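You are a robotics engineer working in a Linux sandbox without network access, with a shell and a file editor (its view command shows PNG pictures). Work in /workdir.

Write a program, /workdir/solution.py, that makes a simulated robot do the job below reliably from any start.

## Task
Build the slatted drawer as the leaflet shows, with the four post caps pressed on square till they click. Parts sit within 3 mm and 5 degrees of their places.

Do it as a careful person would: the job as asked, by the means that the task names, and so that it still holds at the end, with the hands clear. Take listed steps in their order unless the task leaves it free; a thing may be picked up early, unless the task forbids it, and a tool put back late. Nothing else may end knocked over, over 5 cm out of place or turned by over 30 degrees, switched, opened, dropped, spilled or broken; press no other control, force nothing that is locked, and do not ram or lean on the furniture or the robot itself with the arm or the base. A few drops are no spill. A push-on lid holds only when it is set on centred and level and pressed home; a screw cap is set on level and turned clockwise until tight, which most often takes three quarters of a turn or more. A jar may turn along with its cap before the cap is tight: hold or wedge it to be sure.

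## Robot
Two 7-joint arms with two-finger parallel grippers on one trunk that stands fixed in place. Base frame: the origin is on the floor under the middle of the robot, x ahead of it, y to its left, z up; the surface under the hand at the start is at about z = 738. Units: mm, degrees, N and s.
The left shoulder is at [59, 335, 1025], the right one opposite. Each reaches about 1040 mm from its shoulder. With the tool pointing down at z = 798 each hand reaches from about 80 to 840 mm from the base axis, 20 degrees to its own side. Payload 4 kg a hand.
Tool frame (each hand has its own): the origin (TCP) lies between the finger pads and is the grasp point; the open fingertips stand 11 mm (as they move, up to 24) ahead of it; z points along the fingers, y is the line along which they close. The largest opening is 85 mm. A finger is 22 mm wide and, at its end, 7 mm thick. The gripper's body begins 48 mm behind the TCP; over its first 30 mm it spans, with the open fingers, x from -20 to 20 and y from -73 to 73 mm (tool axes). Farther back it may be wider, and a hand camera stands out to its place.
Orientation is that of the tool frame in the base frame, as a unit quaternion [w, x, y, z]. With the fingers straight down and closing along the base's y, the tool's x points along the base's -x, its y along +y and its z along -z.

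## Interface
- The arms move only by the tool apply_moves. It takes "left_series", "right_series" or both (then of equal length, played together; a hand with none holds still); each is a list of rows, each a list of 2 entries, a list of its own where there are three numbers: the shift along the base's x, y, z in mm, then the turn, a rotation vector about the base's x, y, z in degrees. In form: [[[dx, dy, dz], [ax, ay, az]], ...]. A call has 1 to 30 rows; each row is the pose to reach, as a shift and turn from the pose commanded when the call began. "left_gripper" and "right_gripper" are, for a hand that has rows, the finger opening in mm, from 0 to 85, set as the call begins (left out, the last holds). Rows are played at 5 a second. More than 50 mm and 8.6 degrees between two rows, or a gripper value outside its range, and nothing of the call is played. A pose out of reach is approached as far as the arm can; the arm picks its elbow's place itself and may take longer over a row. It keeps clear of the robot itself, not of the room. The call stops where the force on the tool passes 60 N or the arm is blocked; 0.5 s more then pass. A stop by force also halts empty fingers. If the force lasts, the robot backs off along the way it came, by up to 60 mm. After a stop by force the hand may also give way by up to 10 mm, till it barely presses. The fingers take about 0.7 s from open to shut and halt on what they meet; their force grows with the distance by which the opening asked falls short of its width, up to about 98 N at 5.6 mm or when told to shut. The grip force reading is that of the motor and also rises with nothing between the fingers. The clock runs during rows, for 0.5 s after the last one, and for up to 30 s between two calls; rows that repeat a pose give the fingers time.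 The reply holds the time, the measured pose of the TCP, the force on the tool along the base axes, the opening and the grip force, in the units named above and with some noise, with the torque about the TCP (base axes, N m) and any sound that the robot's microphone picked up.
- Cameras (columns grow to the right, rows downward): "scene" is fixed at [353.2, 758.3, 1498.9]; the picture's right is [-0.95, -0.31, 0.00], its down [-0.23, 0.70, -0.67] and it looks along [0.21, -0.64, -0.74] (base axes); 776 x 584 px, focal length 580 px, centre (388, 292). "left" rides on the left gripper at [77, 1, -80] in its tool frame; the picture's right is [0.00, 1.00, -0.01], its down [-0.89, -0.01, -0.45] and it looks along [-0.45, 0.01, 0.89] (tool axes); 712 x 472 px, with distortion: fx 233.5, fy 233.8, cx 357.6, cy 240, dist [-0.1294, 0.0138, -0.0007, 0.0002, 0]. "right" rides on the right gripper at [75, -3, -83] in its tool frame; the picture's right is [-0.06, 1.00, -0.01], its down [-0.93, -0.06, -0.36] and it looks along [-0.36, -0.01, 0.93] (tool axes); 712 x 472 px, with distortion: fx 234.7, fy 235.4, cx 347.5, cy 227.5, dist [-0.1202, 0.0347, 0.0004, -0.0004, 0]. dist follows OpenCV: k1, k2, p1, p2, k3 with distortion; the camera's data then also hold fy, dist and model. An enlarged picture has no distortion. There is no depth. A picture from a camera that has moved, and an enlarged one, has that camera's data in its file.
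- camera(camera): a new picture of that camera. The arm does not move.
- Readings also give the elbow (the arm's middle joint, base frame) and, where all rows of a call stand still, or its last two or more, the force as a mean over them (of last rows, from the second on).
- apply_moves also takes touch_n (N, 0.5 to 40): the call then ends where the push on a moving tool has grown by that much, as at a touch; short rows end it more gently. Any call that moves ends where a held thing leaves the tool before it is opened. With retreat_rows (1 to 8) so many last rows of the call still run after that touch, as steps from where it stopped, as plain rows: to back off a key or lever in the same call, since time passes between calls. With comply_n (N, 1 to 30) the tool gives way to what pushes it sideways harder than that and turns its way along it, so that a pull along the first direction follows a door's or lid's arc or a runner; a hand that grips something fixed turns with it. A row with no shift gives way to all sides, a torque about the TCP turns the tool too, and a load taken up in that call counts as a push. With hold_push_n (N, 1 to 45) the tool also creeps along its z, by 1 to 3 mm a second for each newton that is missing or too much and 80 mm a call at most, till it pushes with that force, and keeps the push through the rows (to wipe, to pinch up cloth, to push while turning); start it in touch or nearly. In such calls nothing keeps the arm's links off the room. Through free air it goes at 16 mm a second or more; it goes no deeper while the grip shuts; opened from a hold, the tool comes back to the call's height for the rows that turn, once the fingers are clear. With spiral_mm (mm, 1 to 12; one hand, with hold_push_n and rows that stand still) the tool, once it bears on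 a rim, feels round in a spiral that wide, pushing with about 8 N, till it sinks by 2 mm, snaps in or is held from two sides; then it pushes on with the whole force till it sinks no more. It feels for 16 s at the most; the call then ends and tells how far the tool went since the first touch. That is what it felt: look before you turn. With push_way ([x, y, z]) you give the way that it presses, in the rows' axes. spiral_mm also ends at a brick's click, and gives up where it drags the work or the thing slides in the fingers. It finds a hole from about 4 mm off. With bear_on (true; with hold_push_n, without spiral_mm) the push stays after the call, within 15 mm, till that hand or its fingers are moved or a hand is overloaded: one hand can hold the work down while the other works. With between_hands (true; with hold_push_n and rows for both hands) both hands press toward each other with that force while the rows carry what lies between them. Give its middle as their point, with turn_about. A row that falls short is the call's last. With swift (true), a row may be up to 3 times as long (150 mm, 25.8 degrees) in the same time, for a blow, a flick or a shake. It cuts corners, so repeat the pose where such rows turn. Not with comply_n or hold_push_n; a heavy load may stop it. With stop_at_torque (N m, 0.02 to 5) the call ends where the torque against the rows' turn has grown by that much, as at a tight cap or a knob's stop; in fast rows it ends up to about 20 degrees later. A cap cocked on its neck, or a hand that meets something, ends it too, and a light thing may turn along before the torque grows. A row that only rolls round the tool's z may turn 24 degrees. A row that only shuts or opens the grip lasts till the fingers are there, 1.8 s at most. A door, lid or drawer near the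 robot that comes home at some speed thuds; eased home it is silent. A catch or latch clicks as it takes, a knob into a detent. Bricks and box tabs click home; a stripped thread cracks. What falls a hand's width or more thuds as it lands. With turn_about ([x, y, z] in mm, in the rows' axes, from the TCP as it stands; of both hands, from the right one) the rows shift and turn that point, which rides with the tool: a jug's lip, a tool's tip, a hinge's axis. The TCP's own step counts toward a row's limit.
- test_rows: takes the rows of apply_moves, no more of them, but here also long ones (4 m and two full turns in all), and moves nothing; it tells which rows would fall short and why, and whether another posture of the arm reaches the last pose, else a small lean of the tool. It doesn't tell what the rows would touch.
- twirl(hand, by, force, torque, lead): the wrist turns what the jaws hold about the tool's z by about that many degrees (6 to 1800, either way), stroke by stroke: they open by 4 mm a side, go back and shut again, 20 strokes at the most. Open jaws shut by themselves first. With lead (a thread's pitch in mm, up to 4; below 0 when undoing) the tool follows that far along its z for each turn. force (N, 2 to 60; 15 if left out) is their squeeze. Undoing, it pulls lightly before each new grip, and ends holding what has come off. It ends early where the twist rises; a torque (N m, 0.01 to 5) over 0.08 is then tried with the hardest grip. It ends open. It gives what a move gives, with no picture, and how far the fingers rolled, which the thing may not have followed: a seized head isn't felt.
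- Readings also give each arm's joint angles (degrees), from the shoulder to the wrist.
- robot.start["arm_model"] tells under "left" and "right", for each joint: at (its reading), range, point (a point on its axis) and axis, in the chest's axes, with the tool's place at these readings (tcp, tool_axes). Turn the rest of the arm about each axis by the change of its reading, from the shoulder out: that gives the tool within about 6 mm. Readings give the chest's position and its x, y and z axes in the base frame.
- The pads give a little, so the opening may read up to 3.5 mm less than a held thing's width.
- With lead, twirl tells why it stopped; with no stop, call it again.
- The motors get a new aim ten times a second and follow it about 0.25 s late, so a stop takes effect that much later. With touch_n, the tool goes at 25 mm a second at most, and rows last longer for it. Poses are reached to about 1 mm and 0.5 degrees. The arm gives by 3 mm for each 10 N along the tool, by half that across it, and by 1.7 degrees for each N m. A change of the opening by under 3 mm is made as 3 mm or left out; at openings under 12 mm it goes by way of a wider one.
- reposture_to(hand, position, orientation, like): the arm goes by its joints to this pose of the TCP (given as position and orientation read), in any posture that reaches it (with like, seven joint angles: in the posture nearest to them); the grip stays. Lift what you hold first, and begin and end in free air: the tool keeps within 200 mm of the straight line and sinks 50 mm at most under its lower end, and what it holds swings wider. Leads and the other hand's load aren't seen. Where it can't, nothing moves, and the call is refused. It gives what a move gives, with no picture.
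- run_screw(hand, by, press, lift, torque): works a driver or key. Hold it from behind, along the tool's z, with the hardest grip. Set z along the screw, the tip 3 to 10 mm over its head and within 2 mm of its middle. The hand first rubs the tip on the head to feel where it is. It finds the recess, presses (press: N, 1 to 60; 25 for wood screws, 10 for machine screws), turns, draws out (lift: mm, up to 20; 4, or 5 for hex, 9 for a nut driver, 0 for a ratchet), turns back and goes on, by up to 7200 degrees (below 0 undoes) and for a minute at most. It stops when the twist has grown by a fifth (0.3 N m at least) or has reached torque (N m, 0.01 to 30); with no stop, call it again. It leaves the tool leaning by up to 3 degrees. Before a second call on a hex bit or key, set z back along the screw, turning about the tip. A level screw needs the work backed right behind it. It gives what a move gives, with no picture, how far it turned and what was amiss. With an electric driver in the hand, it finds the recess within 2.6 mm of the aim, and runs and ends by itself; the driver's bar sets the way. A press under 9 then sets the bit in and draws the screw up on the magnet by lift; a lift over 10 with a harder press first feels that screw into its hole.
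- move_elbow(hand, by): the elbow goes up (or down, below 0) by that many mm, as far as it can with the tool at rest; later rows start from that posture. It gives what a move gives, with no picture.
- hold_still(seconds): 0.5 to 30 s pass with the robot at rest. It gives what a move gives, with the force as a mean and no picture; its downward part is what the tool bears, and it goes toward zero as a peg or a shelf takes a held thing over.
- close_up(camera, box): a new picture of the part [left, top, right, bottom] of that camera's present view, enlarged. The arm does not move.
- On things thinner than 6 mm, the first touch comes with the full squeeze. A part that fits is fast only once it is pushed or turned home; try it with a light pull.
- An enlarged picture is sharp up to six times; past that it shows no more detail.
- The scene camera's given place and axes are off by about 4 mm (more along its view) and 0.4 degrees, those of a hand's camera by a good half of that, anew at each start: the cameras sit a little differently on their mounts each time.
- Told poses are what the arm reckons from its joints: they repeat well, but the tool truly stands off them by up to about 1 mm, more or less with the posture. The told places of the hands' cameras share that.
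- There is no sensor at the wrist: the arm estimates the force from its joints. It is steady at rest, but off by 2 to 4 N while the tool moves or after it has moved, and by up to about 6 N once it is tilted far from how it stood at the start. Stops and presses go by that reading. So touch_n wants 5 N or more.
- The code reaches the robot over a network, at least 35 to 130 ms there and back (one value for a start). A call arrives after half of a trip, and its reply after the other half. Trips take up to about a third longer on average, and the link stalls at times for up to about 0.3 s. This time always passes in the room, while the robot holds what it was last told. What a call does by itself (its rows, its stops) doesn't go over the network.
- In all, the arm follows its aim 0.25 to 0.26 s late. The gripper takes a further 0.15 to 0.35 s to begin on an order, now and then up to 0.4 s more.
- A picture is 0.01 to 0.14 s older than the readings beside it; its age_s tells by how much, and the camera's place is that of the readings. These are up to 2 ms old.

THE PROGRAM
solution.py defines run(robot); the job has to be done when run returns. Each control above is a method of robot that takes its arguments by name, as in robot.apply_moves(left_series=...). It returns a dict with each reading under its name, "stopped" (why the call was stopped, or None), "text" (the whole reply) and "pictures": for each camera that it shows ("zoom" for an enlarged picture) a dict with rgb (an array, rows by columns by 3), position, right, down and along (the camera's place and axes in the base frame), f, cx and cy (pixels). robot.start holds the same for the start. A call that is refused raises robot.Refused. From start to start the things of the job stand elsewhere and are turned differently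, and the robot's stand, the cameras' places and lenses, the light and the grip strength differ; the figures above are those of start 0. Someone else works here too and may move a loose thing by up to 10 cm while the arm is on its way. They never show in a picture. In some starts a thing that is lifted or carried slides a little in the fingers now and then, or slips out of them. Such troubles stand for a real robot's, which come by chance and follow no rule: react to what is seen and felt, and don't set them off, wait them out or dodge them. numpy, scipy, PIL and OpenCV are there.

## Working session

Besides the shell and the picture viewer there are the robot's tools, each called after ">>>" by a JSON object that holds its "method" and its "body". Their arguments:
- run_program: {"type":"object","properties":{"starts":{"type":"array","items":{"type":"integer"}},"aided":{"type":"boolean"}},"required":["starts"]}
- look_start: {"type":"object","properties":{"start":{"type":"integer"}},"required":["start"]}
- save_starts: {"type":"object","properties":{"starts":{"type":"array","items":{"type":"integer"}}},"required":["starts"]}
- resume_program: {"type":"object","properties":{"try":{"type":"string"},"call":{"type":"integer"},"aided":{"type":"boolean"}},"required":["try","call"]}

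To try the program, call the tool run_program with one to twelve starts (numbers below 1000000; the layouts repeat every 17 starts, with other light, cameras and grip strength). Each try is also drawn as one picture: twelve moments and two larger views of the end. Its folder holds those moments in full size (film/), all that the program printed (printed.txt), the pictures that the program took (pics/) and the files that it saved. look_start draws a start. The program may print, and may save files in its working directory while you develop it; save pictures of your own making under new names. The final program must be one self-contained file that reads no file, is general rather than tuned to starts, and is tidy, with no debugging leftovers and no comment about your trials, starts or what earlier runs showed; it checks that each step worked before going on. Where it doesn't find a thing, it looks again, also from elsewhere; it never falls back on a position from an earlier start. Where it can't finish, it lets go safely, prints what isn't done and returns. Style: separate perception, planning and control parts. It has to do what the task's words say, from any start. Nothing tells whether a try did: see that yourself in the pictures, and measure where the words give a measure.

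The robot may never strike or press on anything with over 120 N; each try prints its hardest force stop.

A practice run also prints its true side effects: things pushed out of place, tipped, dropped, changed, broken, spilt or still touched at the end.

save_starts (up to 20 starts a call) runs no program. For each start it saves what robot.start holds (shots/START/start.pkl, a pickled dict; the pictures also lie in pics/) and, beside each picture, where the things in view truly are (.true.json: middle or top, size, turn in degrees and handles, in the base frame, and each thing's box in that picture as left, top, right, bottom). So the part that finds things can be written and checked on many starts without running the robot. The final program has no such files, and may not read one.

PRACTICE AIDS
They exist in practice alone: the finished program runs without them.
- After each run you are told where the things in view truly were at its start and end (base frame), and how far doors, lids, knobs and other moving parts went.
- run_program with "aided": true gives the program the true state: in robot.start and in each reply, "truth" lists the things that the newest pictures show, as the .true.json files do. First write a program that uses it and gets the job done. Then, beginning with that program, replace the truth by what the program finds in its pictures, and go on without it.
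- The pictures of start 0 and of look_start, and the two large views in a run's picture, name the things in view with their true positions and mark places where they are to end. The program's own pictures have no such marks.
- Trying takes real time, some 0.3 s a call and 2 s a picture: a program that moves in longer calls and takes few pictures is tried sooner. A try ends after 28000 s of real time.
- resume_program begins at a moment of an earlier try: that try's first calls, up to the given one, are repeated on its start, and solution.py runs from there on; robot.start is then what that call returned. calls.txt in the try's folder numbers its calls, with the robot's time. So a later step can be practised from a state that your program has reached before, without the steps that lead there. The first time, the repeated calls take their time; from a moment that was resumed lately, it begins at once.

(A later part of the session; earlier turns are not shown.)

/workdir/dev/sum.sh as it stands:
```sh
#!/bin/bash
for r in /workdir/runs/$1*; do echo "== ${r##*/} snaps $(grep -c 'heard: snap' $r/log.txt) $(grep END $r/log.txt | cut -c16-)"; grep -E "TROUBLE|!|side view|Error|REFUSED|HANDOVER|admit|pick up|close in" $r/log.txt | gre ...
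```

>>> {"method": "run_program", "body": {"starts": [0,1,3,4], "aided": true}}

```text
start 0: the program ran to its end; ended at 1299 s after 670 calls; force stops 0; side effects: none; picture: runs/016_start0/film.png
truly, at the start (base frame, mm): drawer bottom middle [531.0, 40.0, 747.0], turned -85.0 degrees; corner post middle [680.0, -174.0, 798.0], turned 140.0 degrees; corner post middle [645.0, -216.0, 798.0], turned 44.0 degrees; corner post middle [610.0, -258.0, 798.0], turned -40.0 degrees; corner post middle [575.0, -300.0, 798.0], turned -42.0 degrees; long slat middle [432.0, 406.0, 771.0], turned 74.0 degrees; long slat middle [463.0, 397.0, 771.0], turned 74.0 degrees; long slat middle [494.0, 389.0, 771.0], turned 74.0 degrees; long slat middle [525.0, 380.0, 771.0], turned 74.0 degrees; short slat middle [694.0, 316.0, 771.0], turned 71.0 degrees; short slat middle [725.0, 305.0, 771.0], turned 71.0 degrees; short slat middle [755.0, 294.0, 771.0], turned 71.0 degrees; short slat middle [785.0, 284.0, 771.0], turned 71.0 degrees; divider middle [816.0, 273.0, 795.0], turned 71.0 degrees; post cap middle [564.0, -158.0, 745.0], turned -4.0 degrees; post cap middle [326.0, -105.0, 745.0], turned 94.0 degrees
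truly, at the end (base frame, mm): drawer bottom middle [537.0, 41.0, 747.0], turned -88.0 degrees; corner post middle [600.0, 152.0, 796.0], turned -178.0 degrees; corner post middle [467.0, 148.0, 796.0], turned -88.0 degrees; corner post middle [474.0, -71.0, 796.0], turned 1.0 degrees; corner post middle [607.0, -66.0, 796.0], turned 92.0 degrees; long slat middle [471.0, 39.0, 820.0], turned -88.0 degrees; long slat middle [471.0, 39.0, 777.0], turned -88.0 degrees; long slat middle [603.0, 43.0, 777.0], turned 92.0 degrees; long slat middle [604.0, 44.0, 820.0], turned -88.0 degrees; short slat middle [534.0, 150.0, 777.0], turned 2.0 degrees; short slat middle [540.0, -69.0, 777.0], turned -178.0 degrees; short slat middle [534.0, 150.0, 820.0], turned -178.0 degrees; short slat middle [541.0, -69.0, 820.0], turned -178.0 degrees; divider middle [537.0, 41.0, 785.0], turned -178.0 degrees; post cap middle [467.0, 148.0, 848.0], turned 92.0 degrees; post cap middle [600.0, 152.0, 848.0], turned 92.0 degrees
The drawer is built, and all four caps have clicked.

start 1: the program ran to its end; ended at 1798 s after 948 calls; force stops 0; side effects: none; picture: runs/016_start1/film.png
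truly, at the start (base frame, mm): drawer bottom middle [581.0, 165.0, 746.0], turned -70.0 degrees; corner post middle [488.0, 8.0, 796.0], turned 11.0 degrees; corner post middle [498.0, -46.0, 796.0], turned -164.0 degrees; corner post middle [508.0, -99.0, 796.0], turned 7.0 degrees; corner post middle [518.0, -153.0, 796.0], turned 99.0 degrees; long slat middle [383.0, 415.0, 769.0], turned 104.0 degrees; long slat middle [414.0, 423.0, 769.0], turned 104.0 degrees; long slat middle [445.0, 431.0, 769.0], turned 104.0 degrees; long slat middle [475.0, 438.0, 769.0], turned -76.0 degrees; short slat middle [598.0, 427.0, 769.0], turned 96.0 degrees; short slat middle [630.0, 430.0, 769.0], turned 96.0 degrees; short slat middle [661.0, 433.0, 769.0], turned 96.0 degrees; short slat middle [693.0, 436.0, 769.0], turned 96.0 degrees; divider middle [726.0, 426.0, 793.0], turned 96.0 degrees; post cap middle [423.0, 184.0, 744.0], turned -98.0 degrees; post cap middle [607.0, -162.0, 744.0], turned 21.0 degrees
truly, at the end (base frame, mm): drawer bottom middle [582.0, 164.0, 746.0], turned -70.0 degrees; corner post middle [681.0, 85.0, 794.0], turned 110.0 degrees; corner post middle [483.0, 243.0, 794.0], turned -70.0 degrees; corner post middle [557.0, 40.0, 794.0], turned 20.0 degrees; corner post middle [607.0, 288.0, 794.0], turned -160.0 degrees; long slat middle [520.0, 142.0, 817.0], turned -70.0 degrees; long slat middle [643.0, 187.0, 817.0], turned -70.0 degrees; long slat middle [644.0, 186.0, 775.0], turned -70.0 degrees; long slat middle [520.0, 142.0, 775.0], turned 110.0 degrees; short slat middle [619.0, 63.0, 775.0], turned -160.0 degrees; short slat middle [544.0, 265.0, 775.0], turned 20.0 degrees; short slat middle [619.0, 63.0, 817.0],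 turned -160.0 degrees; short slat middle [545.0, 266.0, 817.0], turned -160.0 degrees; divider middle [582.0, 164.0, 784.0], turned -160.0 degrees; post cap middle [623.0, -58.0, 744.0], turned -129.0 degrees; post cap middle [607.0, -162.0, 744.0], turned 21.0 degrees
Not done: a post cap does not go in. Not in place: 4 x post cap

start 3: the program ran to its end; ended at 992 s after 505 calls; force stops 0; side effects: none; picture: runs/016_start3/film.png
truly, at the start (base frame, mm): drawer bottom middle [597.0, 38.0, 756.0], turned 5.0 degrees; corner post middle [621.0, -107.0, 810.0], turned 10.0 degrees; corner post middle [626.0, -166.0, 810.0], turned -86.0 degrees; corner post middle [630.0, -224.0, 810.0], turned -171.0 degrees; corner post middle [635.0, -283.0, 810.0], turned 8.0 degrees; long slat middle [414.0, 276.0, 782.0], turned 95.0 degrees; long slat middle [449.0, 279.0, 782.0], turned 95.0 degrees; long slat middle [483.0, 281.0, 782.0], turned 95.0 degrees; long slat middle [517.0, 284.0, 782.0], turned 95.0 degrees; short slat middle [587.0, 333.0, 782.0], turned 89.0 degrees; short slat middle [622.0, 332.0, 782.0], turned 88.0 degrees; short slat middle [656.0, 330.0, 782.0], turned 88.0 degrees; short slat middle [691.0, 329.0, 782.0], turned 88.0 degrees; divider middle [725.0, 328.0, 807.0], turned 88.0 degrees; post cap middle [515.0, -159.0, 754.0], turned 58.0 degrees; post cap middle [769.0, -247.0, 754.0], turned 49.0 degrees
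truly, at the end (base frame, mm): drawer bottom middle [597.0, 38.0, 756.0], turned 5.0 degrees; corner post middle [720.0, -23.0, 808.0], turned 95.0 degrees; corner post middle [707.0, 119.0, 808.0], turned -174.0 degrees; corner post middle [488.0, -44.0, 808.0], turned 5.0 degrees; corner post middle [475.0, 98.0, 808.0], turned -85.0 degrees; long slat middle [591.0, 108.0, 833.0], turned -175.0 degrees; long slat middle [604.0, -33.0, 833.0], turned 5.0 degrees; long slat middle [604.0, -34.0, 788.0], turned 5.0 degrees; long slat middle [591.0, 108.0, 788.0], turned 5.0 degrees; short slat middle [714.0, 48.0, 788.0], turned 95.0 degrees; short slat middle [481.0, 27.0, 788.0], turned 95.0 degrees; short slat middle [714.0, 48.0, 833.0], turned 95.0 degrees; short slat middle [481.0, 27.0, 833.0], turned -85.0 degrees; divider middle [786.0, 327.0, 751.0], turned 88.0 degrees; post cap middle [515.0, -159.0, 754.0], turned 58.0 degrees; post cap middle [769.0, -247.0, 754.0], turned 49.0 degrees
Not done: no divider can be taken to its place. Not in place: 1 x divider, 4 x post cap

start 4: the program ran to its end; ended at 1136 s after 578 calls; force stops 0; side effects: none; picture: runs/016_start4/film.png
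truly, at the start (base frame, mm): drawer bottom middle [390.0, -53.0, 752.0], turned -92.0 degrees; corner post middle [492.0, -258.0, 809.0], turned -13.0 degrees; corner post middle [478.0, -318.0, 809.0], turned -103.0 degrees; corner post middle [464.0, -377.0, 809.0], turned 171.0 degrees; corner post middle [449.0, -437.0, 809.0], turned -16.0 degrees; long slat middle [319.0, 236.0, 779.0], turned 85.0 degrees; long slat middle [355.0, 233.0, 779.0], turned 85.0 degrees; long slat middle [391.0, 230.0, 779.0], turned -95.0 degrees; long slat middle [427.0, 226.0, 779.0], turned 85.0 degrees; short slat middle [519.0, 246.0, 779.0], turned 82.0 degrees; short slat middle [554.0, 241.0, 779.0], turned 82.0 degrees; short slat middle [590.0, 235.0, 779.0], turned 82.0 degrees; short slat middle [626.0, 230.0, 779.0], turned 82.0 degrees; divider middle [661.0, 225.0, 806.0], turned 82.0 degrees; post cap middle [302.0, -359.0, 750.0], turned 94.0 degrees; post cap middle [257.0, -265.0, 750.0], turned -178.0 degrees
truly, at the end (base frame, mm): drawer bottom middle [392.0, -55.0, 752.0], turned -91.0 degrees; corner post middle [315.0, -175.0, 807.0], turned -1.0 degrees; corner post middle [321.0, 69.0, 807.0], turned -91.0 degrees; corner post middle [469.0, 65.0, 807.0], turned 179.0 degrees; corner post middle [464.0, -178.0, 807.0], turned 89.0 degrees; long slat middle [318.0, -53.0, 786.0], turned 89.0 degrees; long slat middle [467.0, -56.0, 786.0], turned 89.0 degrees; long slat middle [467.0, -57.0, 833.0], turned -91.0 degrees; long slat middle [317.0, -54.0, 833.0], turned -91.0 degrees; short slat middle [390.0, -177.0, 786.0], turned 179.0 degrees; short slat middle [395.0, 67.0, 786.0], turned 179.0 degrees; short slat middle [394.0, 67.0, 833.0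], turned 178.0 degrees; short slat middle [390.0, -177.0, 833.0], turned 179.0 degrees; divider middle [392.0, -55.0, 795.0], turned 179.0 degrees; post cap middle [464.0, -178.0, 865.0], turned 179.0 degrees; post cap middle [315.0, -175.0, 865.0], turned -91.0 degrees
The drawer is built, and all four caps have clicked.
```

```bash
cd /workdir && dev/sum.sh 016
```

```text
== 016_start0 snaps 4 cpu 108 n=15 worst shift 1.3 long slat yaw 1 corner post tilt 0 corner post
 80  154.1 TROUBLE INDUCED fall of a corner post at 9/14
124  231.2   admit corner post 0.98 90 err(0.2 -0.0 -0.3, -179.6 tilt 90)
124  231.2   pick up corner post right 1.8 legs 1 width 25 lean 0 41
129  244.5   close in corner post 0.98 [-0.7 -0.0 1.0 | -0.2 -0.2 0.3] err(-0.0 0.2 0.3, -179.6 tilt 90) err(-0.7 0.3 1.4, 137.6 tilt 90) 
133  251.9 HANDOVER corner post right [530. -20. 969.] 90
138  266.0   close in corner post 0.86 [-1.2 -0.4 2.0 | -0.2 -0.2 0.7] err(1.4 0.1 -0.9, 75.9 tilt 47) err(0.1 -0.2 1.1, 74.8 tilt 47) 
244  504.7   side view [-3.7 -0.7 -8.8 | -0.1 -25.1 0.1]
244  504.7 TROUBLE a long slat does not go in
294  592.5   side view [-1.9 -0.2 -2.7 | 0.0 -1.0 -0.0]
309  628.9   side view [0.8 -0.8 -0.3 | 0.2 24.0 0.2]
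341  694.2 TROUBLE INDUCED fall of a divider at 5/10
385  764.0   admit divider 0.97 89 err(0.1 -0.0 -0.9, 0.2 tilt 90)
401  799.8   pick up divider left 3.1 legs 1 width 71 lean 1 30
405  805.3   close in divider 0.99 [0.3 0.3 0.2 | 1.0 -0.2 -0.1] err(-0.0 -0.1 0.9, 0.2 tilt 90) err(0.2 0.1 0.8, 0.2 tilt 90) 
409  812.8 HANDOVER divider left [459.  -6. 994.] 90
414  823.8   close in divider 0.99 [-1.6 5.3 2.2 | 2.7 0.6 -3.3] err(0.4 -3.4 0.2, -2.9 tilt 52) err(-0.7 -0.6 2.3, -0.5 tilt 52) 
454  910.8 TROUBLE INDUCED fall of a short slat at 10/19
498  980.7   admit short slat 0.93 0 err(-0.3 0.1 -0.4, 0.3 tilt 0)
498  980.7   pick up short slat left 0.7 legs 0 width 8 lean 0 20
502  993.5   close in short slat 1.0 [-0.2 -0.2 0.3 | 0.6 0.4 -0.2] err(-0.3 0.1 0.4, 0.3 tilt 0) err(-0.3 -0.3 0.7, 0.5 tilt 0) 
553 1096.0 TROUBLE a post cap is not where it was seen
== 016_start1 snaps 0 cpu 109 n=15 worst shift 230.9 post cap yaw 31 post cap tilt 180 short slat
 66  128.1 TROUBLE INDUCED fall of a corner post at 9/19
110  199.4   admit corner post 0.92 90 err(-0.2 -0.0 0.7, 0.1 tilt 90)
110  199.4   pick up corner post right 0.5 legs 1 width 24 lean 0 41
115  216.5   close in corner post 0.98 [0.2 -0.4 0.9 | -0.1 -0.4 -0.0] err(-0.1 -0.1 -0.7, 0.1 tilt 90) err(0.0 -0.5 0.3, 0.1 tilt 90) 
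119  223.5 HANDOVER corner post right [623. -20. 975.] 90
125  239.0   close in corner post 0.81 [0.2 1.9 2.0 | -0.4 -0.0 -0.1] err(-0.4 -2.0 -1.7, -60.7 tilt 55) err(-0.2 0.2 0.3, -60.5 tilt 55) 
206  396.3   side view [-0.8 -1.8 -0.4 | -0.2 -4.2 -0.5]
238  464.7 TROUBLE INDUCED fall of a short slat at 14/19
282  535.2   admit short slat 0.95 90 err(0.3 -0.3 0.3, -0.5 tilt 90)
282  535.2   pick up short slat left 2.1 legs 1 width 35 lean 0 5
286  546.5   close in short slat 1.0 [0.5 -0.0 -0.5 | -0.3 -1.6 -0.1] err(0.3 0.3 -0.3, -0.5 tilt 90) err(0.2 0.3 0.1, -0.4 tilt 90) 
290  553.5 HANDOVER short slat left [ 643.   -9. 1011.] 90
296  567.6   close in short slat 0.94 [-0.5 0.5 1.7 | 1.3 -1.0 -0.9] err(-0.7 -0.2 -0.5, -0.7 tilt 110) err(-1.6 -0.2 1.0, -1.0 tilt 110) 
314  606.4   side view [-0.2 -1.3 1.7 | -0.0 1.4 -0.3]
377  745.7   side view [-0.1 0.8 -1.4 | 0.0 -7.1 1.2]
435  864.0 TROUBLE INDUCED fall of a post cap at 2/9
480  932.2   admit post cap 0.96 90 err(0.0 -0.1 0.5, 17.7 tilt 90)
480  932.2   pick up post cap left 0.6 legs 1 width 28 lean 0 21
485  945.2   close in post cap 1.0 [-1.0 0.0 0.9 | -0.2 1.0 -0.4] err(0.1 -0.1 -0.5, 17.7 tilt 90) err(-0.7 0.0 0.4, -13.5 tilt 90) 
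489  952.3 HANDOVER post cap left [520.  -6. 992.] 90
494  962.0   close in post cap 1.0 [-0.5 -0.4 0.5 | 0.2 0.4 -0.2] err(-0.4 0.2 0.2, -0.2 tilt 134) err(-0.7 -0.3 0.7, 0.1 tilt 134) 
624 1214.1 TROUBLE a post cap does not go in
783 1498.4 TROUBLE a post cap does not go in
944 1787.0 TROUBLE a post cap does not go in
945 1791.7    ! apply_moves heard: thud / stopped in row 20 (right hand): the held thing left the tool
== 016_start3 snaps 0 cpu 166 n=15 worst shift 348.4 divider yaw 44 post cap tilt 90 divider
181  356.9 TROUBLE INDUCED fall of a divider at 2/11
225  433.2   admit divider 0.92 90 err(0.6 -0.3 0.1, 0.4 tilt 90)
276  544.1 TROUBLE INDUCED fall of a short slat at 7/14
320  618.3   admit divider 0.9 90 err(-11.3 0.1 0.1, 0.4 tilt 90)
329  652.1   admit short slat 0.88 90 err(0.7 -0.5 0.1, 0.6 tilt 90)
329  652.1   pick up short slat left 3.3 legs 1 width 37 lean 0 11
333  662.8   close in short slat 0.96 [-1.2 -0.7 1.2 | -0.8 -0.1 0.1] err(0.4 0.7 -0.1, 0.6 tilt 90) err(-0.8 0.3 1.0, 0.5 tilt 90) 
337  669.9 HANDOVER short slat left [6.460e+02 1.000e+00 1.012e+03] 90
342  681.4   close in short slat 0.95 [-0.6 -0.6 -1.9 | -0.0 1.1 0.3] err(1.2 1.4 -0.5, 0.0 tilt 54) err(1.1 0.7 -2.0, -1.2 tilt 54) 
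362  728.2   side view [1.4 -0.5 -0.5 | -0.3 23.6 -0.8]
370  745.5 TROUBLE no divider can be taken to its place
413  814.6   admit divider 0.92 90 err(0.8 -0.3 0.1, 0.4 tilt 90)
413  814.6 TROUBLE no divider can be taken to its place
459  901.4   admit divider 0.91 90 err(-11.9 0.2 0.1, 0.5 tilt 90)
459  901.4 TROUBLE no divider can be taken to its place
503  979.4   admit divider 0.9 90 err(-11.8 -0.3 0.1, 0.5 tilt 90)
503  979.4 TROUBLE no divider can be taken to its place
== 016_start4 snaps 4 cpu 119 n=15 worst shift 2.1 corner post yaw 1 short slat tilt 180 short slat
140  277.2   side view [0.3 0.1 -0.1 | 0.1 -4.4 -0.5]
159  321.3 TROUBLE INDUCED fall of a short slat at 12/18
202  394.1   admit short slat 0.9 90 err(0.3 -0.1 -2.2, 0.4 tilt 90)
202  394.1   pick up short slat left 5.6 legs 1 width 39 lean 0 62
207  415.6   close in short slat 0.94 [-0.3 0.3 -2.1 | -0.4 -1.0 -0.2] err(0.3 0.0 2.2, 0.4 tilt 90) err(-0.3 0.4 0.3, 0.6 tilt 90) 
211  423.3 HANDOVER short slat left [549.  -0. 991.] 90
216  431.9   close in short slat 0.94 [-0.4 -0.8 0.4 | -0.2 0.1 -0.9] err(-0.3 0.7 -0.3, -0.6 tilt 51) err(-0.6 0.3 0.1, -0.1 tilt 51) 
236  476.2   side view [-3.1 -0.1 2.7 | 0.0 -24.7 -0.7]
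236  476.2 TROUBLE a short slat does not go in
271  518.4 HANDOVER short slat right [600.  51. 995.] 145
276  529.1   close in short slat 0.92 [-2.5 -0.2 1.9 | 1.5 -0.3 0.4] err(2.0 -0.1 4.8, 0.5 tilt 109) err(-0.6 -0.9 6.7, -0.7 tilt 109) 
316  620.9 TROUBLE INDUCED fall of a divider at 7/11
374  708.3 TROUBLE INDUCED fall of a long slat at 5/13
418  790.4   admit long slat 0.94 90 err(-0.2 -0.2 0.8, 0.2 tilt 90)
418  790.4   pick up long slat right 0.6 legs 1 width 8 lean 62 118
424  822.8   close in long slat 0.93 [1.4 -0.1 0.8 | 0.1 -0.2 -0.0] err(0.2 0.6 -0.5, 0.2 tilt 90) err(1.2 0.3 0.2, 0.0 tilt 90) 
428  829.7 HANDOVER long slat right [546.  66. 917.] 90
433  842.7   close in long slat 0.95 [-1.7 0.7 2.4 | 0.4 -0.8 0.1] err(0.1 -0.8 0.8, 0.4 tilt 47) err(-1.9 -0.3 2.7, -0.1 tilt 47) 
```

```bash
cd /workdir && ls && wc -l src/*.py && cat dev/build.sh && cat dev/sum.sh && cat src/a_geometry.py src/b_models.py
```

```text
dev
pics
runs
shots
solution.py
src
src_v1
start0
   158 src/a_geometry.py
   239 src/b_models.py
   530 src/c_perception.py
   176 src/c_strays.py
   245 src/d_scene.py
   387 src/e_planning.py
   165 src/f_control.py
   489 src/g_job.py
  2389 total
#!/bin/bash
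# build.sh -> final solution.py ; build.sh dev [extra] -> with the development harness
cd /workdir
if [ "$1" = dev ]; then cat src/*.py dev/tail.py ${2:+dev/$2.py} > solution.py; else cat src/*.py | grep -v '^ *DEBUG(' > solution.py; fi
python3 dev/names.py; python3 -c "compile(open('solution.py').read(),'solution.py','exec')" && wc -l solution.py
#!/bin/bash
for r in /workdir/runs/$1*; do echo "== ${r##*/} snaps $(grep -c 'heard: snap' $r/log.txt) $(grep END $r/log.txt | cut -c16-)"; grep -E "TROUBLE|!|side view|Error|REFUSED|HANDOVER|admit|pick up|close in" $r/log.txt | grep -vE "heard: (snap|thud)$|reposture_to $" | sed -E 's/side view \[[^]]*\]/side view/; s/; the commanded.*//' | cut -c1-150; done
"""Builds the slatted drawer: four posts, two rings of slats, the divider and four caps.

Sections: geometry, models, perception, planning, control, and the job itself.
Lengths are in mm, angles in degrees, forces in N; poses are 4x4 matrices in the base frame.
"""
import itertools
import re
from collections import Counter
from contextlib import suppress
from dataclasses import dataclass, field, replace
from functools import cache

import cv2
import numpy as np
from scipy.optimize import linear_sum_assignment
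from scipy.spatial.transform import Rotation

# ======================================================================================
# Geometry
# ======================================================================================

X, Y, Z = np.eye(3)
FINGERS_DOWN = np.diag([1.0, -1.0, -1.0])
CORNER_SIGNS = np.array(list(itertools.product((-1, 1), repeat=3)))


def turn(vector):
    return Rotation.from_rotvec(vector, degrees=True).as_matrix()


def turn_vector(rotation):
    return Rotation.from_matrix(rotation).as_rotvec(degrees=True)


def frame(origin=(0, 0, 0), rotation=None):
    pose = np.eye(4)
    pose[:3, 3] = origin
    if rotation is not None:
        pose[:3, :3] = rotation
    return pose


def upright(x, y, z, yaw=0.0):
    return frame((x, y, z), turn(yaw * Z))


def inverse(pose):
    return frame(-pose[:3, :3].T @ pose[:3, 3], pose[:3, :3].T)


def carry(pose, points):
    return np.asarray(points) @ pose[:3, :3].T + pose[:3, 3]


def shifted(pose, shift):
    return frame(pose[:3, 3] + shift, pose[:3, :3])


def raised(pose, height):
    return shifted(pose, height * Z)


def backed(tool, distance):
    return tool @ frame(-distance * Z)


def norm(vectors):
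    return np.linalg.norm(vectors, axis=-1)


def unit(vectors):
    return vectors / np.maximum(norm(vectors), 1e-9)[..., None]


def wrap(angle, period=360.0):
    return (angle + period / 2) % period - period / 2


def heading(vector):
    return np.degrees(np.arctan2(vector[1], vector[0]))


def yaw_of(pose):
    return heading(pose[:3, 0])


def angle_between(a, b):
    return np.degrees(np.arctan2(norm(np.cross(a, b)), np.dot(a, b)))


def difference(a, b):
    """Distance and angle between two poses."""
    return norm(a[:3, 3] - b[:3, 3]), norm(turn_vector(a[:3, :3] @ b[:3, :3].T))


def blend(a, b, share):
    """The pose that lies `share` of the way from `a` to `b`."""
    return frame(a[:3, 3] + share * (b[:3, 3] - a[:3, 3]),
                 turn(share * turn_vector(b[:3, :3] @ a[:3, :3].T)) @ a[:3, :3])


def subdivide(poses, shift, angle):
    """The same path in steps of at most `shift` and `angle`."""
    path = [poses[0]]
    for a, b in zip(poses, poses[1:]):
        count = max(1, int(np.ceil(max(np.divide(difference(a, b), (shift, angle))))))
        path += [blend(a, b, (k + 1) / count) for k in range(count)]
    return path


def lean_and_spin(rotation):
    """Splits a tool orientation into a lean off the vertical (a rotation vector) and a spin."""
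    lean = unit(np.cross(-Z, rotation[:, 2])) * angle_between(-Z, rotation[:, 2])
    return lean, heading(turn(-lean) @ rotation[:, 0])


def tool_pose(origin, spin, lean=(0, 0, 0)):
    """A tool pose whose camera side points along `spin`, leant off the vertical by `lean`."""
    return frame(origin, turn(lean) @ turn(spin * Z) @ FINGERS_DOWN)


@dataclass
class Box:
    pose: np.ndarray
    half: np.ndarray

    @staticmethod
    def spanning(xs, ys, zs):
        limits = np.array([xs, ys, zs], float)
        return Box(frame(limits.mean(axis=1)), np.ptp(limits, axis=1) / 2)

    def placed(self, pose, scale=1.0):
        return Box(pose @ frame(self.pose[:3, 3] * scale, self.pose[:3, :3]), self.half * scale)

    def local(self, points):
        return (points - self.pose[:3, 3]) @ self.pose[:3, :3]

    def distance(self, points):
        """Signed distance of points from the box's surface."""
        beyond = np.abs(self.local(points)) - self.half
        return norm(np.maximum(beyond, 0)) + np.minimum(beyond.max(axis=-1), 0)

    def hides(self, eye, points, margin=0.0):
        """Which of the sight lines from `eye` to `points` pass through the box."""
        start = self.local(eye)
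        way = self.local(points) - start + 1e-9
        low, high = (-self.half - margin - start) / way, (self.half + margin - start) / way
        enter, leave = np.minimum(low, high).max(axis=-1), np.maximum(low, high).min(axis=-1)
        return (enter < leave) & (enter < 1) & (leave > 0)

    def corners(self):
        return carry(self.pose, CORNER_SIGNS * self.half)

    def outline(self, spacing):
        """Points along the box's twelve edges."""
        ticks = [np.linspace(-h, h, int(np.ceil(2 * h / spacing)) + 1) for h in self.half]
        grid = np.stack(np.meshgrid(*ticks), axis=-1).reshape(-1, 3)
        return carry(self.pose, grid[np.isclose(np.abs(grid), self.half).sum(axis=1) >= 2])


# ======================================================================================
# Models: the kit at its nominal size (a start scales all of it by one factor), the gripper
# ======================================================================================

BOTTOM, POST, LONG, SHORT, DIVIDER, CAP = (
    "drawer bottom", "corner post", "long slat", "short slat", "divider", "post cap")
LEAFLET, HOLDER, LONG_RACK, SHORT_RACK = "leaflet", "post holder", "long rack", "short rack"
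POST_FOOT = "post's tenon"
KIT = {POST: 4, DIVIDER: 1, LONG: 4, SHORT: 4, CAP: 4}
BOARDS = (LONG, SHORT, DIVIDER)
FIXTURE_FOR = {POST: HOLDER, LONG: LONG_RACK, SHORT: SHORT_RACK, DIVIDER: SHORT_RACK}

PLATE = 18.0                # thickness of the bottom and of the post holder
SOCKET = (116.0, 71.0)      # a socket's middle, from the bottom's middle
POST_HEIGHT, TENON, STUD = 90.7, 14.0, 8.0
SLAT_HEIGHT, EAR = 45.0, 4.0
DIVIDER_HEIGHT, TAB = 75.0, 12.0
CAP_HEIGHT = 14.0
RACK_FLOOR, RACK_HEIGHT, RACK_PITCH = 16.0, 28.0, 34.0
HOLDER_FLOOR, HOLDER_PITCH = 6.0, 58.0
LEAFLET_SLOPE = 60.0
REST_HEIGHT = {POST: HOLDER_FLOOR + TENON, DIVIDER: RACK_FLOOR + TAB, LONG: RACK_FLOOR - EAR,
               SHORT: RACK_FLOOR - EAR, CAP: 0.0}      # of a part's origin, as the kit is laid out


@dataclass
class Edge:
    """A convex edge between two faces, rounded with `radius`."""
    start: np.ndarray
    end: np.ndarray
    normals: tuple
    radius: float


@dataclass
class Shape:
    material: str
    boxes: list
    edges: list = field(default_factory=list)
    symmetry: float = 180.0     # the smallest turn about z that leaves the shape as it is


def rectangle(half_x, half_y, x=0.0, y=0.0):
    return [(x + i * half_x, y + j * half_y) for i, j in ((1, -1), (1, 1), (-1, 1), (-1, -1))]


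def rim_edges(outline, level, facing, radius, axes=np.eye(3)):
    """The edges round a flat face, given by its anticlockwise outline (clockwise for a hole)."""
    corners = [np.array([*corner, level]) @ axes for corner in outline]
    return [Edge(a, b, (facing * axes[2], unit(np.cross(b - a, axes[2]))), radius)
            for a, b in zip(corners, corners[1:] + corners[:1])]


def prism_edges(outline, low, high, radius, axes=np.eye(3)):
    under = rim_edges(outline, low, -1, radius, axes)
    over = rim_edges(outline, high, 1, radius, axes)
    sides = [(under[i - 1].normals[1], under[i].normals[1]) for i in range(len(outline))]
    return under + over + [Edge(a.start, b.start, normals, radius)
                           for a, b, normals in zip(under, over, sides)
                           if np.cross(*normals) @ axes[2] > 0]


def block_shape(material, half_x, half_y, low, high, radius=1.0, symmetry=180.0):
    return Shape(material, [Box.spanning((-half_x, half_x), (-half_y, half_y), (low, high))],
                 prism_edges(rectangle(half_x, half_y), low, high, radius), symmetry)


def board_shape(material, right_half, blocks):
    """An 8 mm board in the x-z plane, from the right half of its outline, bottom to top."""
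    outline = right_half + [(-x, z) for x, z in reversed(right_half)]
    return Shape(material, [Box.spanning(xs, (-4, 4), zs) for xs, zs in blocks],
                 prism_edges(outline, -4, 4, 1.0, np.array([X, Z, -Y])))


def slat_shape(length):
    end, neck, top = length / 2, length / 2 - 14, SLAT_HEIGHT
    return board_shape(
        "wood", [(neck, EAR), (neck, 0), (end, 0), (end, top), (neck, top), (neck, top - EAR)],
        [((-end, end), (EAR, top - EAR)), ((neck, end), (0, top)), ((-end, -neck), (0, top))])


def post_shape():
    """Stands on its shoulder at z = 0, with grooves toward +x and +y."""
    side, floor, lip, tall = 13, 6, 4.4, (0, POST_HEIGHT)
    outline = [(side, -side), (side, -lip), (floor, -lip), (floor, lip), (side, lip), (side, side),
               (lip, side), (lip, floor), (-lip, floor), (-lip, side), (-side, side), (-side, -side)]
    blocks = [((-side, floor), (-side, floor), tall), ((-side, side), (-side, -lip), tall),
              ((-side, -lip), (-side, side), tall), ((lip, side), (lip, side), tall),
              ((-4, 4), (-4, 4), (0, POST_HEIGHT + STUD)), ((-7, 7), (-7, 7), (-TENON, 0))]
    return Shape("red", [Box.spanning(*block) for block in blocks],
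                 prism_edges(outline, *tall, 0.9), 360.0)


def bottom_shape():
    """Its top face is at z = 0; the holes show at the foot of their 1 mm chamfers."""
    holes = [rectangle(7.25, 7.25, x, y) for x, y in rectangle(*SOCKET)] + [rectangle(4.3, 40.3)]
    edges = prism_edges(rectangle(130, 85), -PLATE, 0, 1.0)
    for hole in holes:
        edges += rim_edges(hole[::-1], -1, 1, 0.0)
    return Shape("wood", [Box.spanning((-130, 130), (-85, 85), (-PLATE, -1))], edges)


SHAPES = {
    BOTTOM: bottom_shape(),
    POST: post_shape(),
    POST_FOOT: block_shape("pale", 7, 7, -TENON, 2),
    LONG: slat_shape(216.6),
    SHORT: slat_shape(126.6),
    DIVIDER: board_shape("green", [(40, -TAB), (40, 0), (64.6, 0), (64.6, DIVIDER_HEIGHT)],
                         [((-64.6, 64.6), (0, DIVIDER_HEIGHT)), ((-40, 40), (-TAB, 10))]),
    CAP: block_shape("black", 15, 15, 0, CAP_HEIGHT, 2.0, 90.0),
    HOLDER: block_shape("wood", 115, 35, 0, PLATE),
    LONG_RACK: block_shape("brown", 37, 2 * RACK_PITCH, 0, RACK_HEIGHT),
    SHORT_RACK: block_shape("brown", 37, 2.5 * RACK_PITCH, 0, RACK_HEIGHT),
    LEAFLET: Shape("white", [Box.spanning((0, 305), (-205, 205), (-120, 0))],
                   rim_edges(rectangle(150, 205, 150), 0, 1, 0.0), 360.0),
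}


@dataclass(eq=False)
class Body:
    """A thing at a pose; `spot` is the place in another body where it stands, if any."""
    kind: str
    pose: np.ndarray
    scale: float
    spot: object = None

    @property
    def base(self):
        return self.spot.base if self.spot else None

    @property
    def shape(self):
        return SHAPES[self.kind]

    def at(self, pose):
        return Body(self.kind, pose, self.scale)

    def boxes(self):
        return [box.placed(self.pose, self.scale) for box in self.shape.boxes]

    def bounds(self):
        low = np.min([box.pose[:3, 3] - box.half for box in self.shape.boxes], axis=0)
        high = np.max([box.pose[:3, 3] + box.half for box in self.shape.boxes], axis=0)
        return Box.spanning(*zip(low, high)).placed(self.pose, self.scale)

    def core(self):
        """The box that is left without tenon, stud, tab and ears."""
        box = Box.spanning((-13, 13), (-13, 13), (0, POST_HEIGHT)) if self.kind == POST else self.shape.boxes[0]
        return box.placed(self.pose, self.scale)

    def turned(self, vector):
        """The same thing, turned about the middle of its core."""
        core = self.core().pose
        return self.at(core @ frame(rotation=turn(vector)) @ inverse(core) @ self.pose)

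    def ways_up(self):
        """A slat is the same with either edge up."""
        return [self, self.turned(180 * X)] if self.kind in (LONG, SHORT) else [self]

    def tilt(self):
        return angle_between(self.pose[:3, 2], Z)

    def middle(self):
        return self.bounds().pose[:3, 3]

    def foot(self):
        return self.bounds().corners()[:, 2].min()

    def top(self):
        return self.bounds().corners()[:, 2].max()


@dataclass(eq=False)
class Spot:
    """A place for a part, in the frame of `base`; the last `depth` mm of the way are a fit."""
    kind: str
    base: Body
    local: np.ndarray
    depth: float

    @property
    def pose(self):
        if self.base is None:
            return self.local
        return self.base.pose @ frame(self.local[:3, 3] * self.base.scale, self.local[:3, :3])

    def turns(self, step):
        return [Spot(self.kind, self.base, self.local @ upright(0, 0, 0, yaw), self.depth)
                for yaw in np.arange(0, 360, step)]


def building_steps(bottom):
    """The leaflet's steps, each a list of the seats that it fills."""
    x, y = SOCKET
    corners = [(-x, -y, 0), (x, -y, 90), (x, y, 180), (-x, y, 270)]
    sides = [(LONG, 0, -y, 0), (LONG, 0, y, 0), (SHORT, -x, 0, 90), (SHORT, x, 0, 90)]
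    return [[Spot(POST, bottom, upright(x, y, 0, yaw), TENON) for x, y, yaw in corners],
            *([Spot(kind, bottom, upright(x, y, z, yaw), POST_HEIGHT - z) for kind, x, y, yaw in sides]
              for z in (0, SLAT_HEIGHT)),
            [Spot(DIVIDER, bottom, upright(0, 0, 0, 90), 2 * SLAT_HEIGHT + TAB)],
            [Spot(CAP, bottom, upright(x, y, POST_HEIGHT), STUD) for x, y, _ in corners]]


def slots_of(fixture, kind):
    """The places in the holder or in a rack where a part can stand."""
    if fixture.kind == HOLDER:
        places = [(HOLDER_PITCH * (i - 1.5), 0) for i in range(4)]
    else:
        count = 4 if fixture.kind == LONG_RACK else 5
        places = [(0, RACK_PITCH * (i - (count - 1) / 2)) for i in range(count)]
    return [Spot(kind, fixture, upright(x, y, REST_HEIGHT[kind]), TENON) for x, y in places]


def fingertip(gap):
    """How far the fingertips stand ahead of the TCP at an opening."""
    return 24 - 13 * (np.clip(gap, 0, 85) / 85) ** 2.7


def finger_boxes(gap):
    """Pads, fingers, links and palm in the tool frame."""
    tip, inner = fingertip(gap), gap / 2
    one_side = [(11, (inner, inner + 5), (tip - 38, tip)),
                (8, (inner, inner + 11.5), (tip - 38, tip - 5)),
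                (19, (inner, inner + 32), (tip - 58, tip - 37)),
                (20, (min(inner, 7), max(inner + 31, 55)), (-55, tip - 55))]
    return [Box.spanning((-x, x), side * np.array(ys), zs)
            for x, ys, zs in one_side for side in (1, -1)]


HOUSING_BOXES = [Box.spanning((-20, 20), (-40, 40), (-60, -48)),        # palm
                 Box.spanning((-20, 20), (-72, 72), (-100, -56)),       # knuckles
                 Box.spanning((-38, 38), (-42, 42), (-170, -100)),      # motor
                 Box.spanning((-56, -30), (-17, 17), (-120, -78)),      # connector
                 Box.spanning((62, 106), (-18, 18), (-120, -76)),       # camera
                 Box.spanning((30, 80), (-47, 47), (-162, -138)),       # wrist module
                 Box.spanning((-55, 55), (-55, 55), (-360, -170))]      # wrist
```

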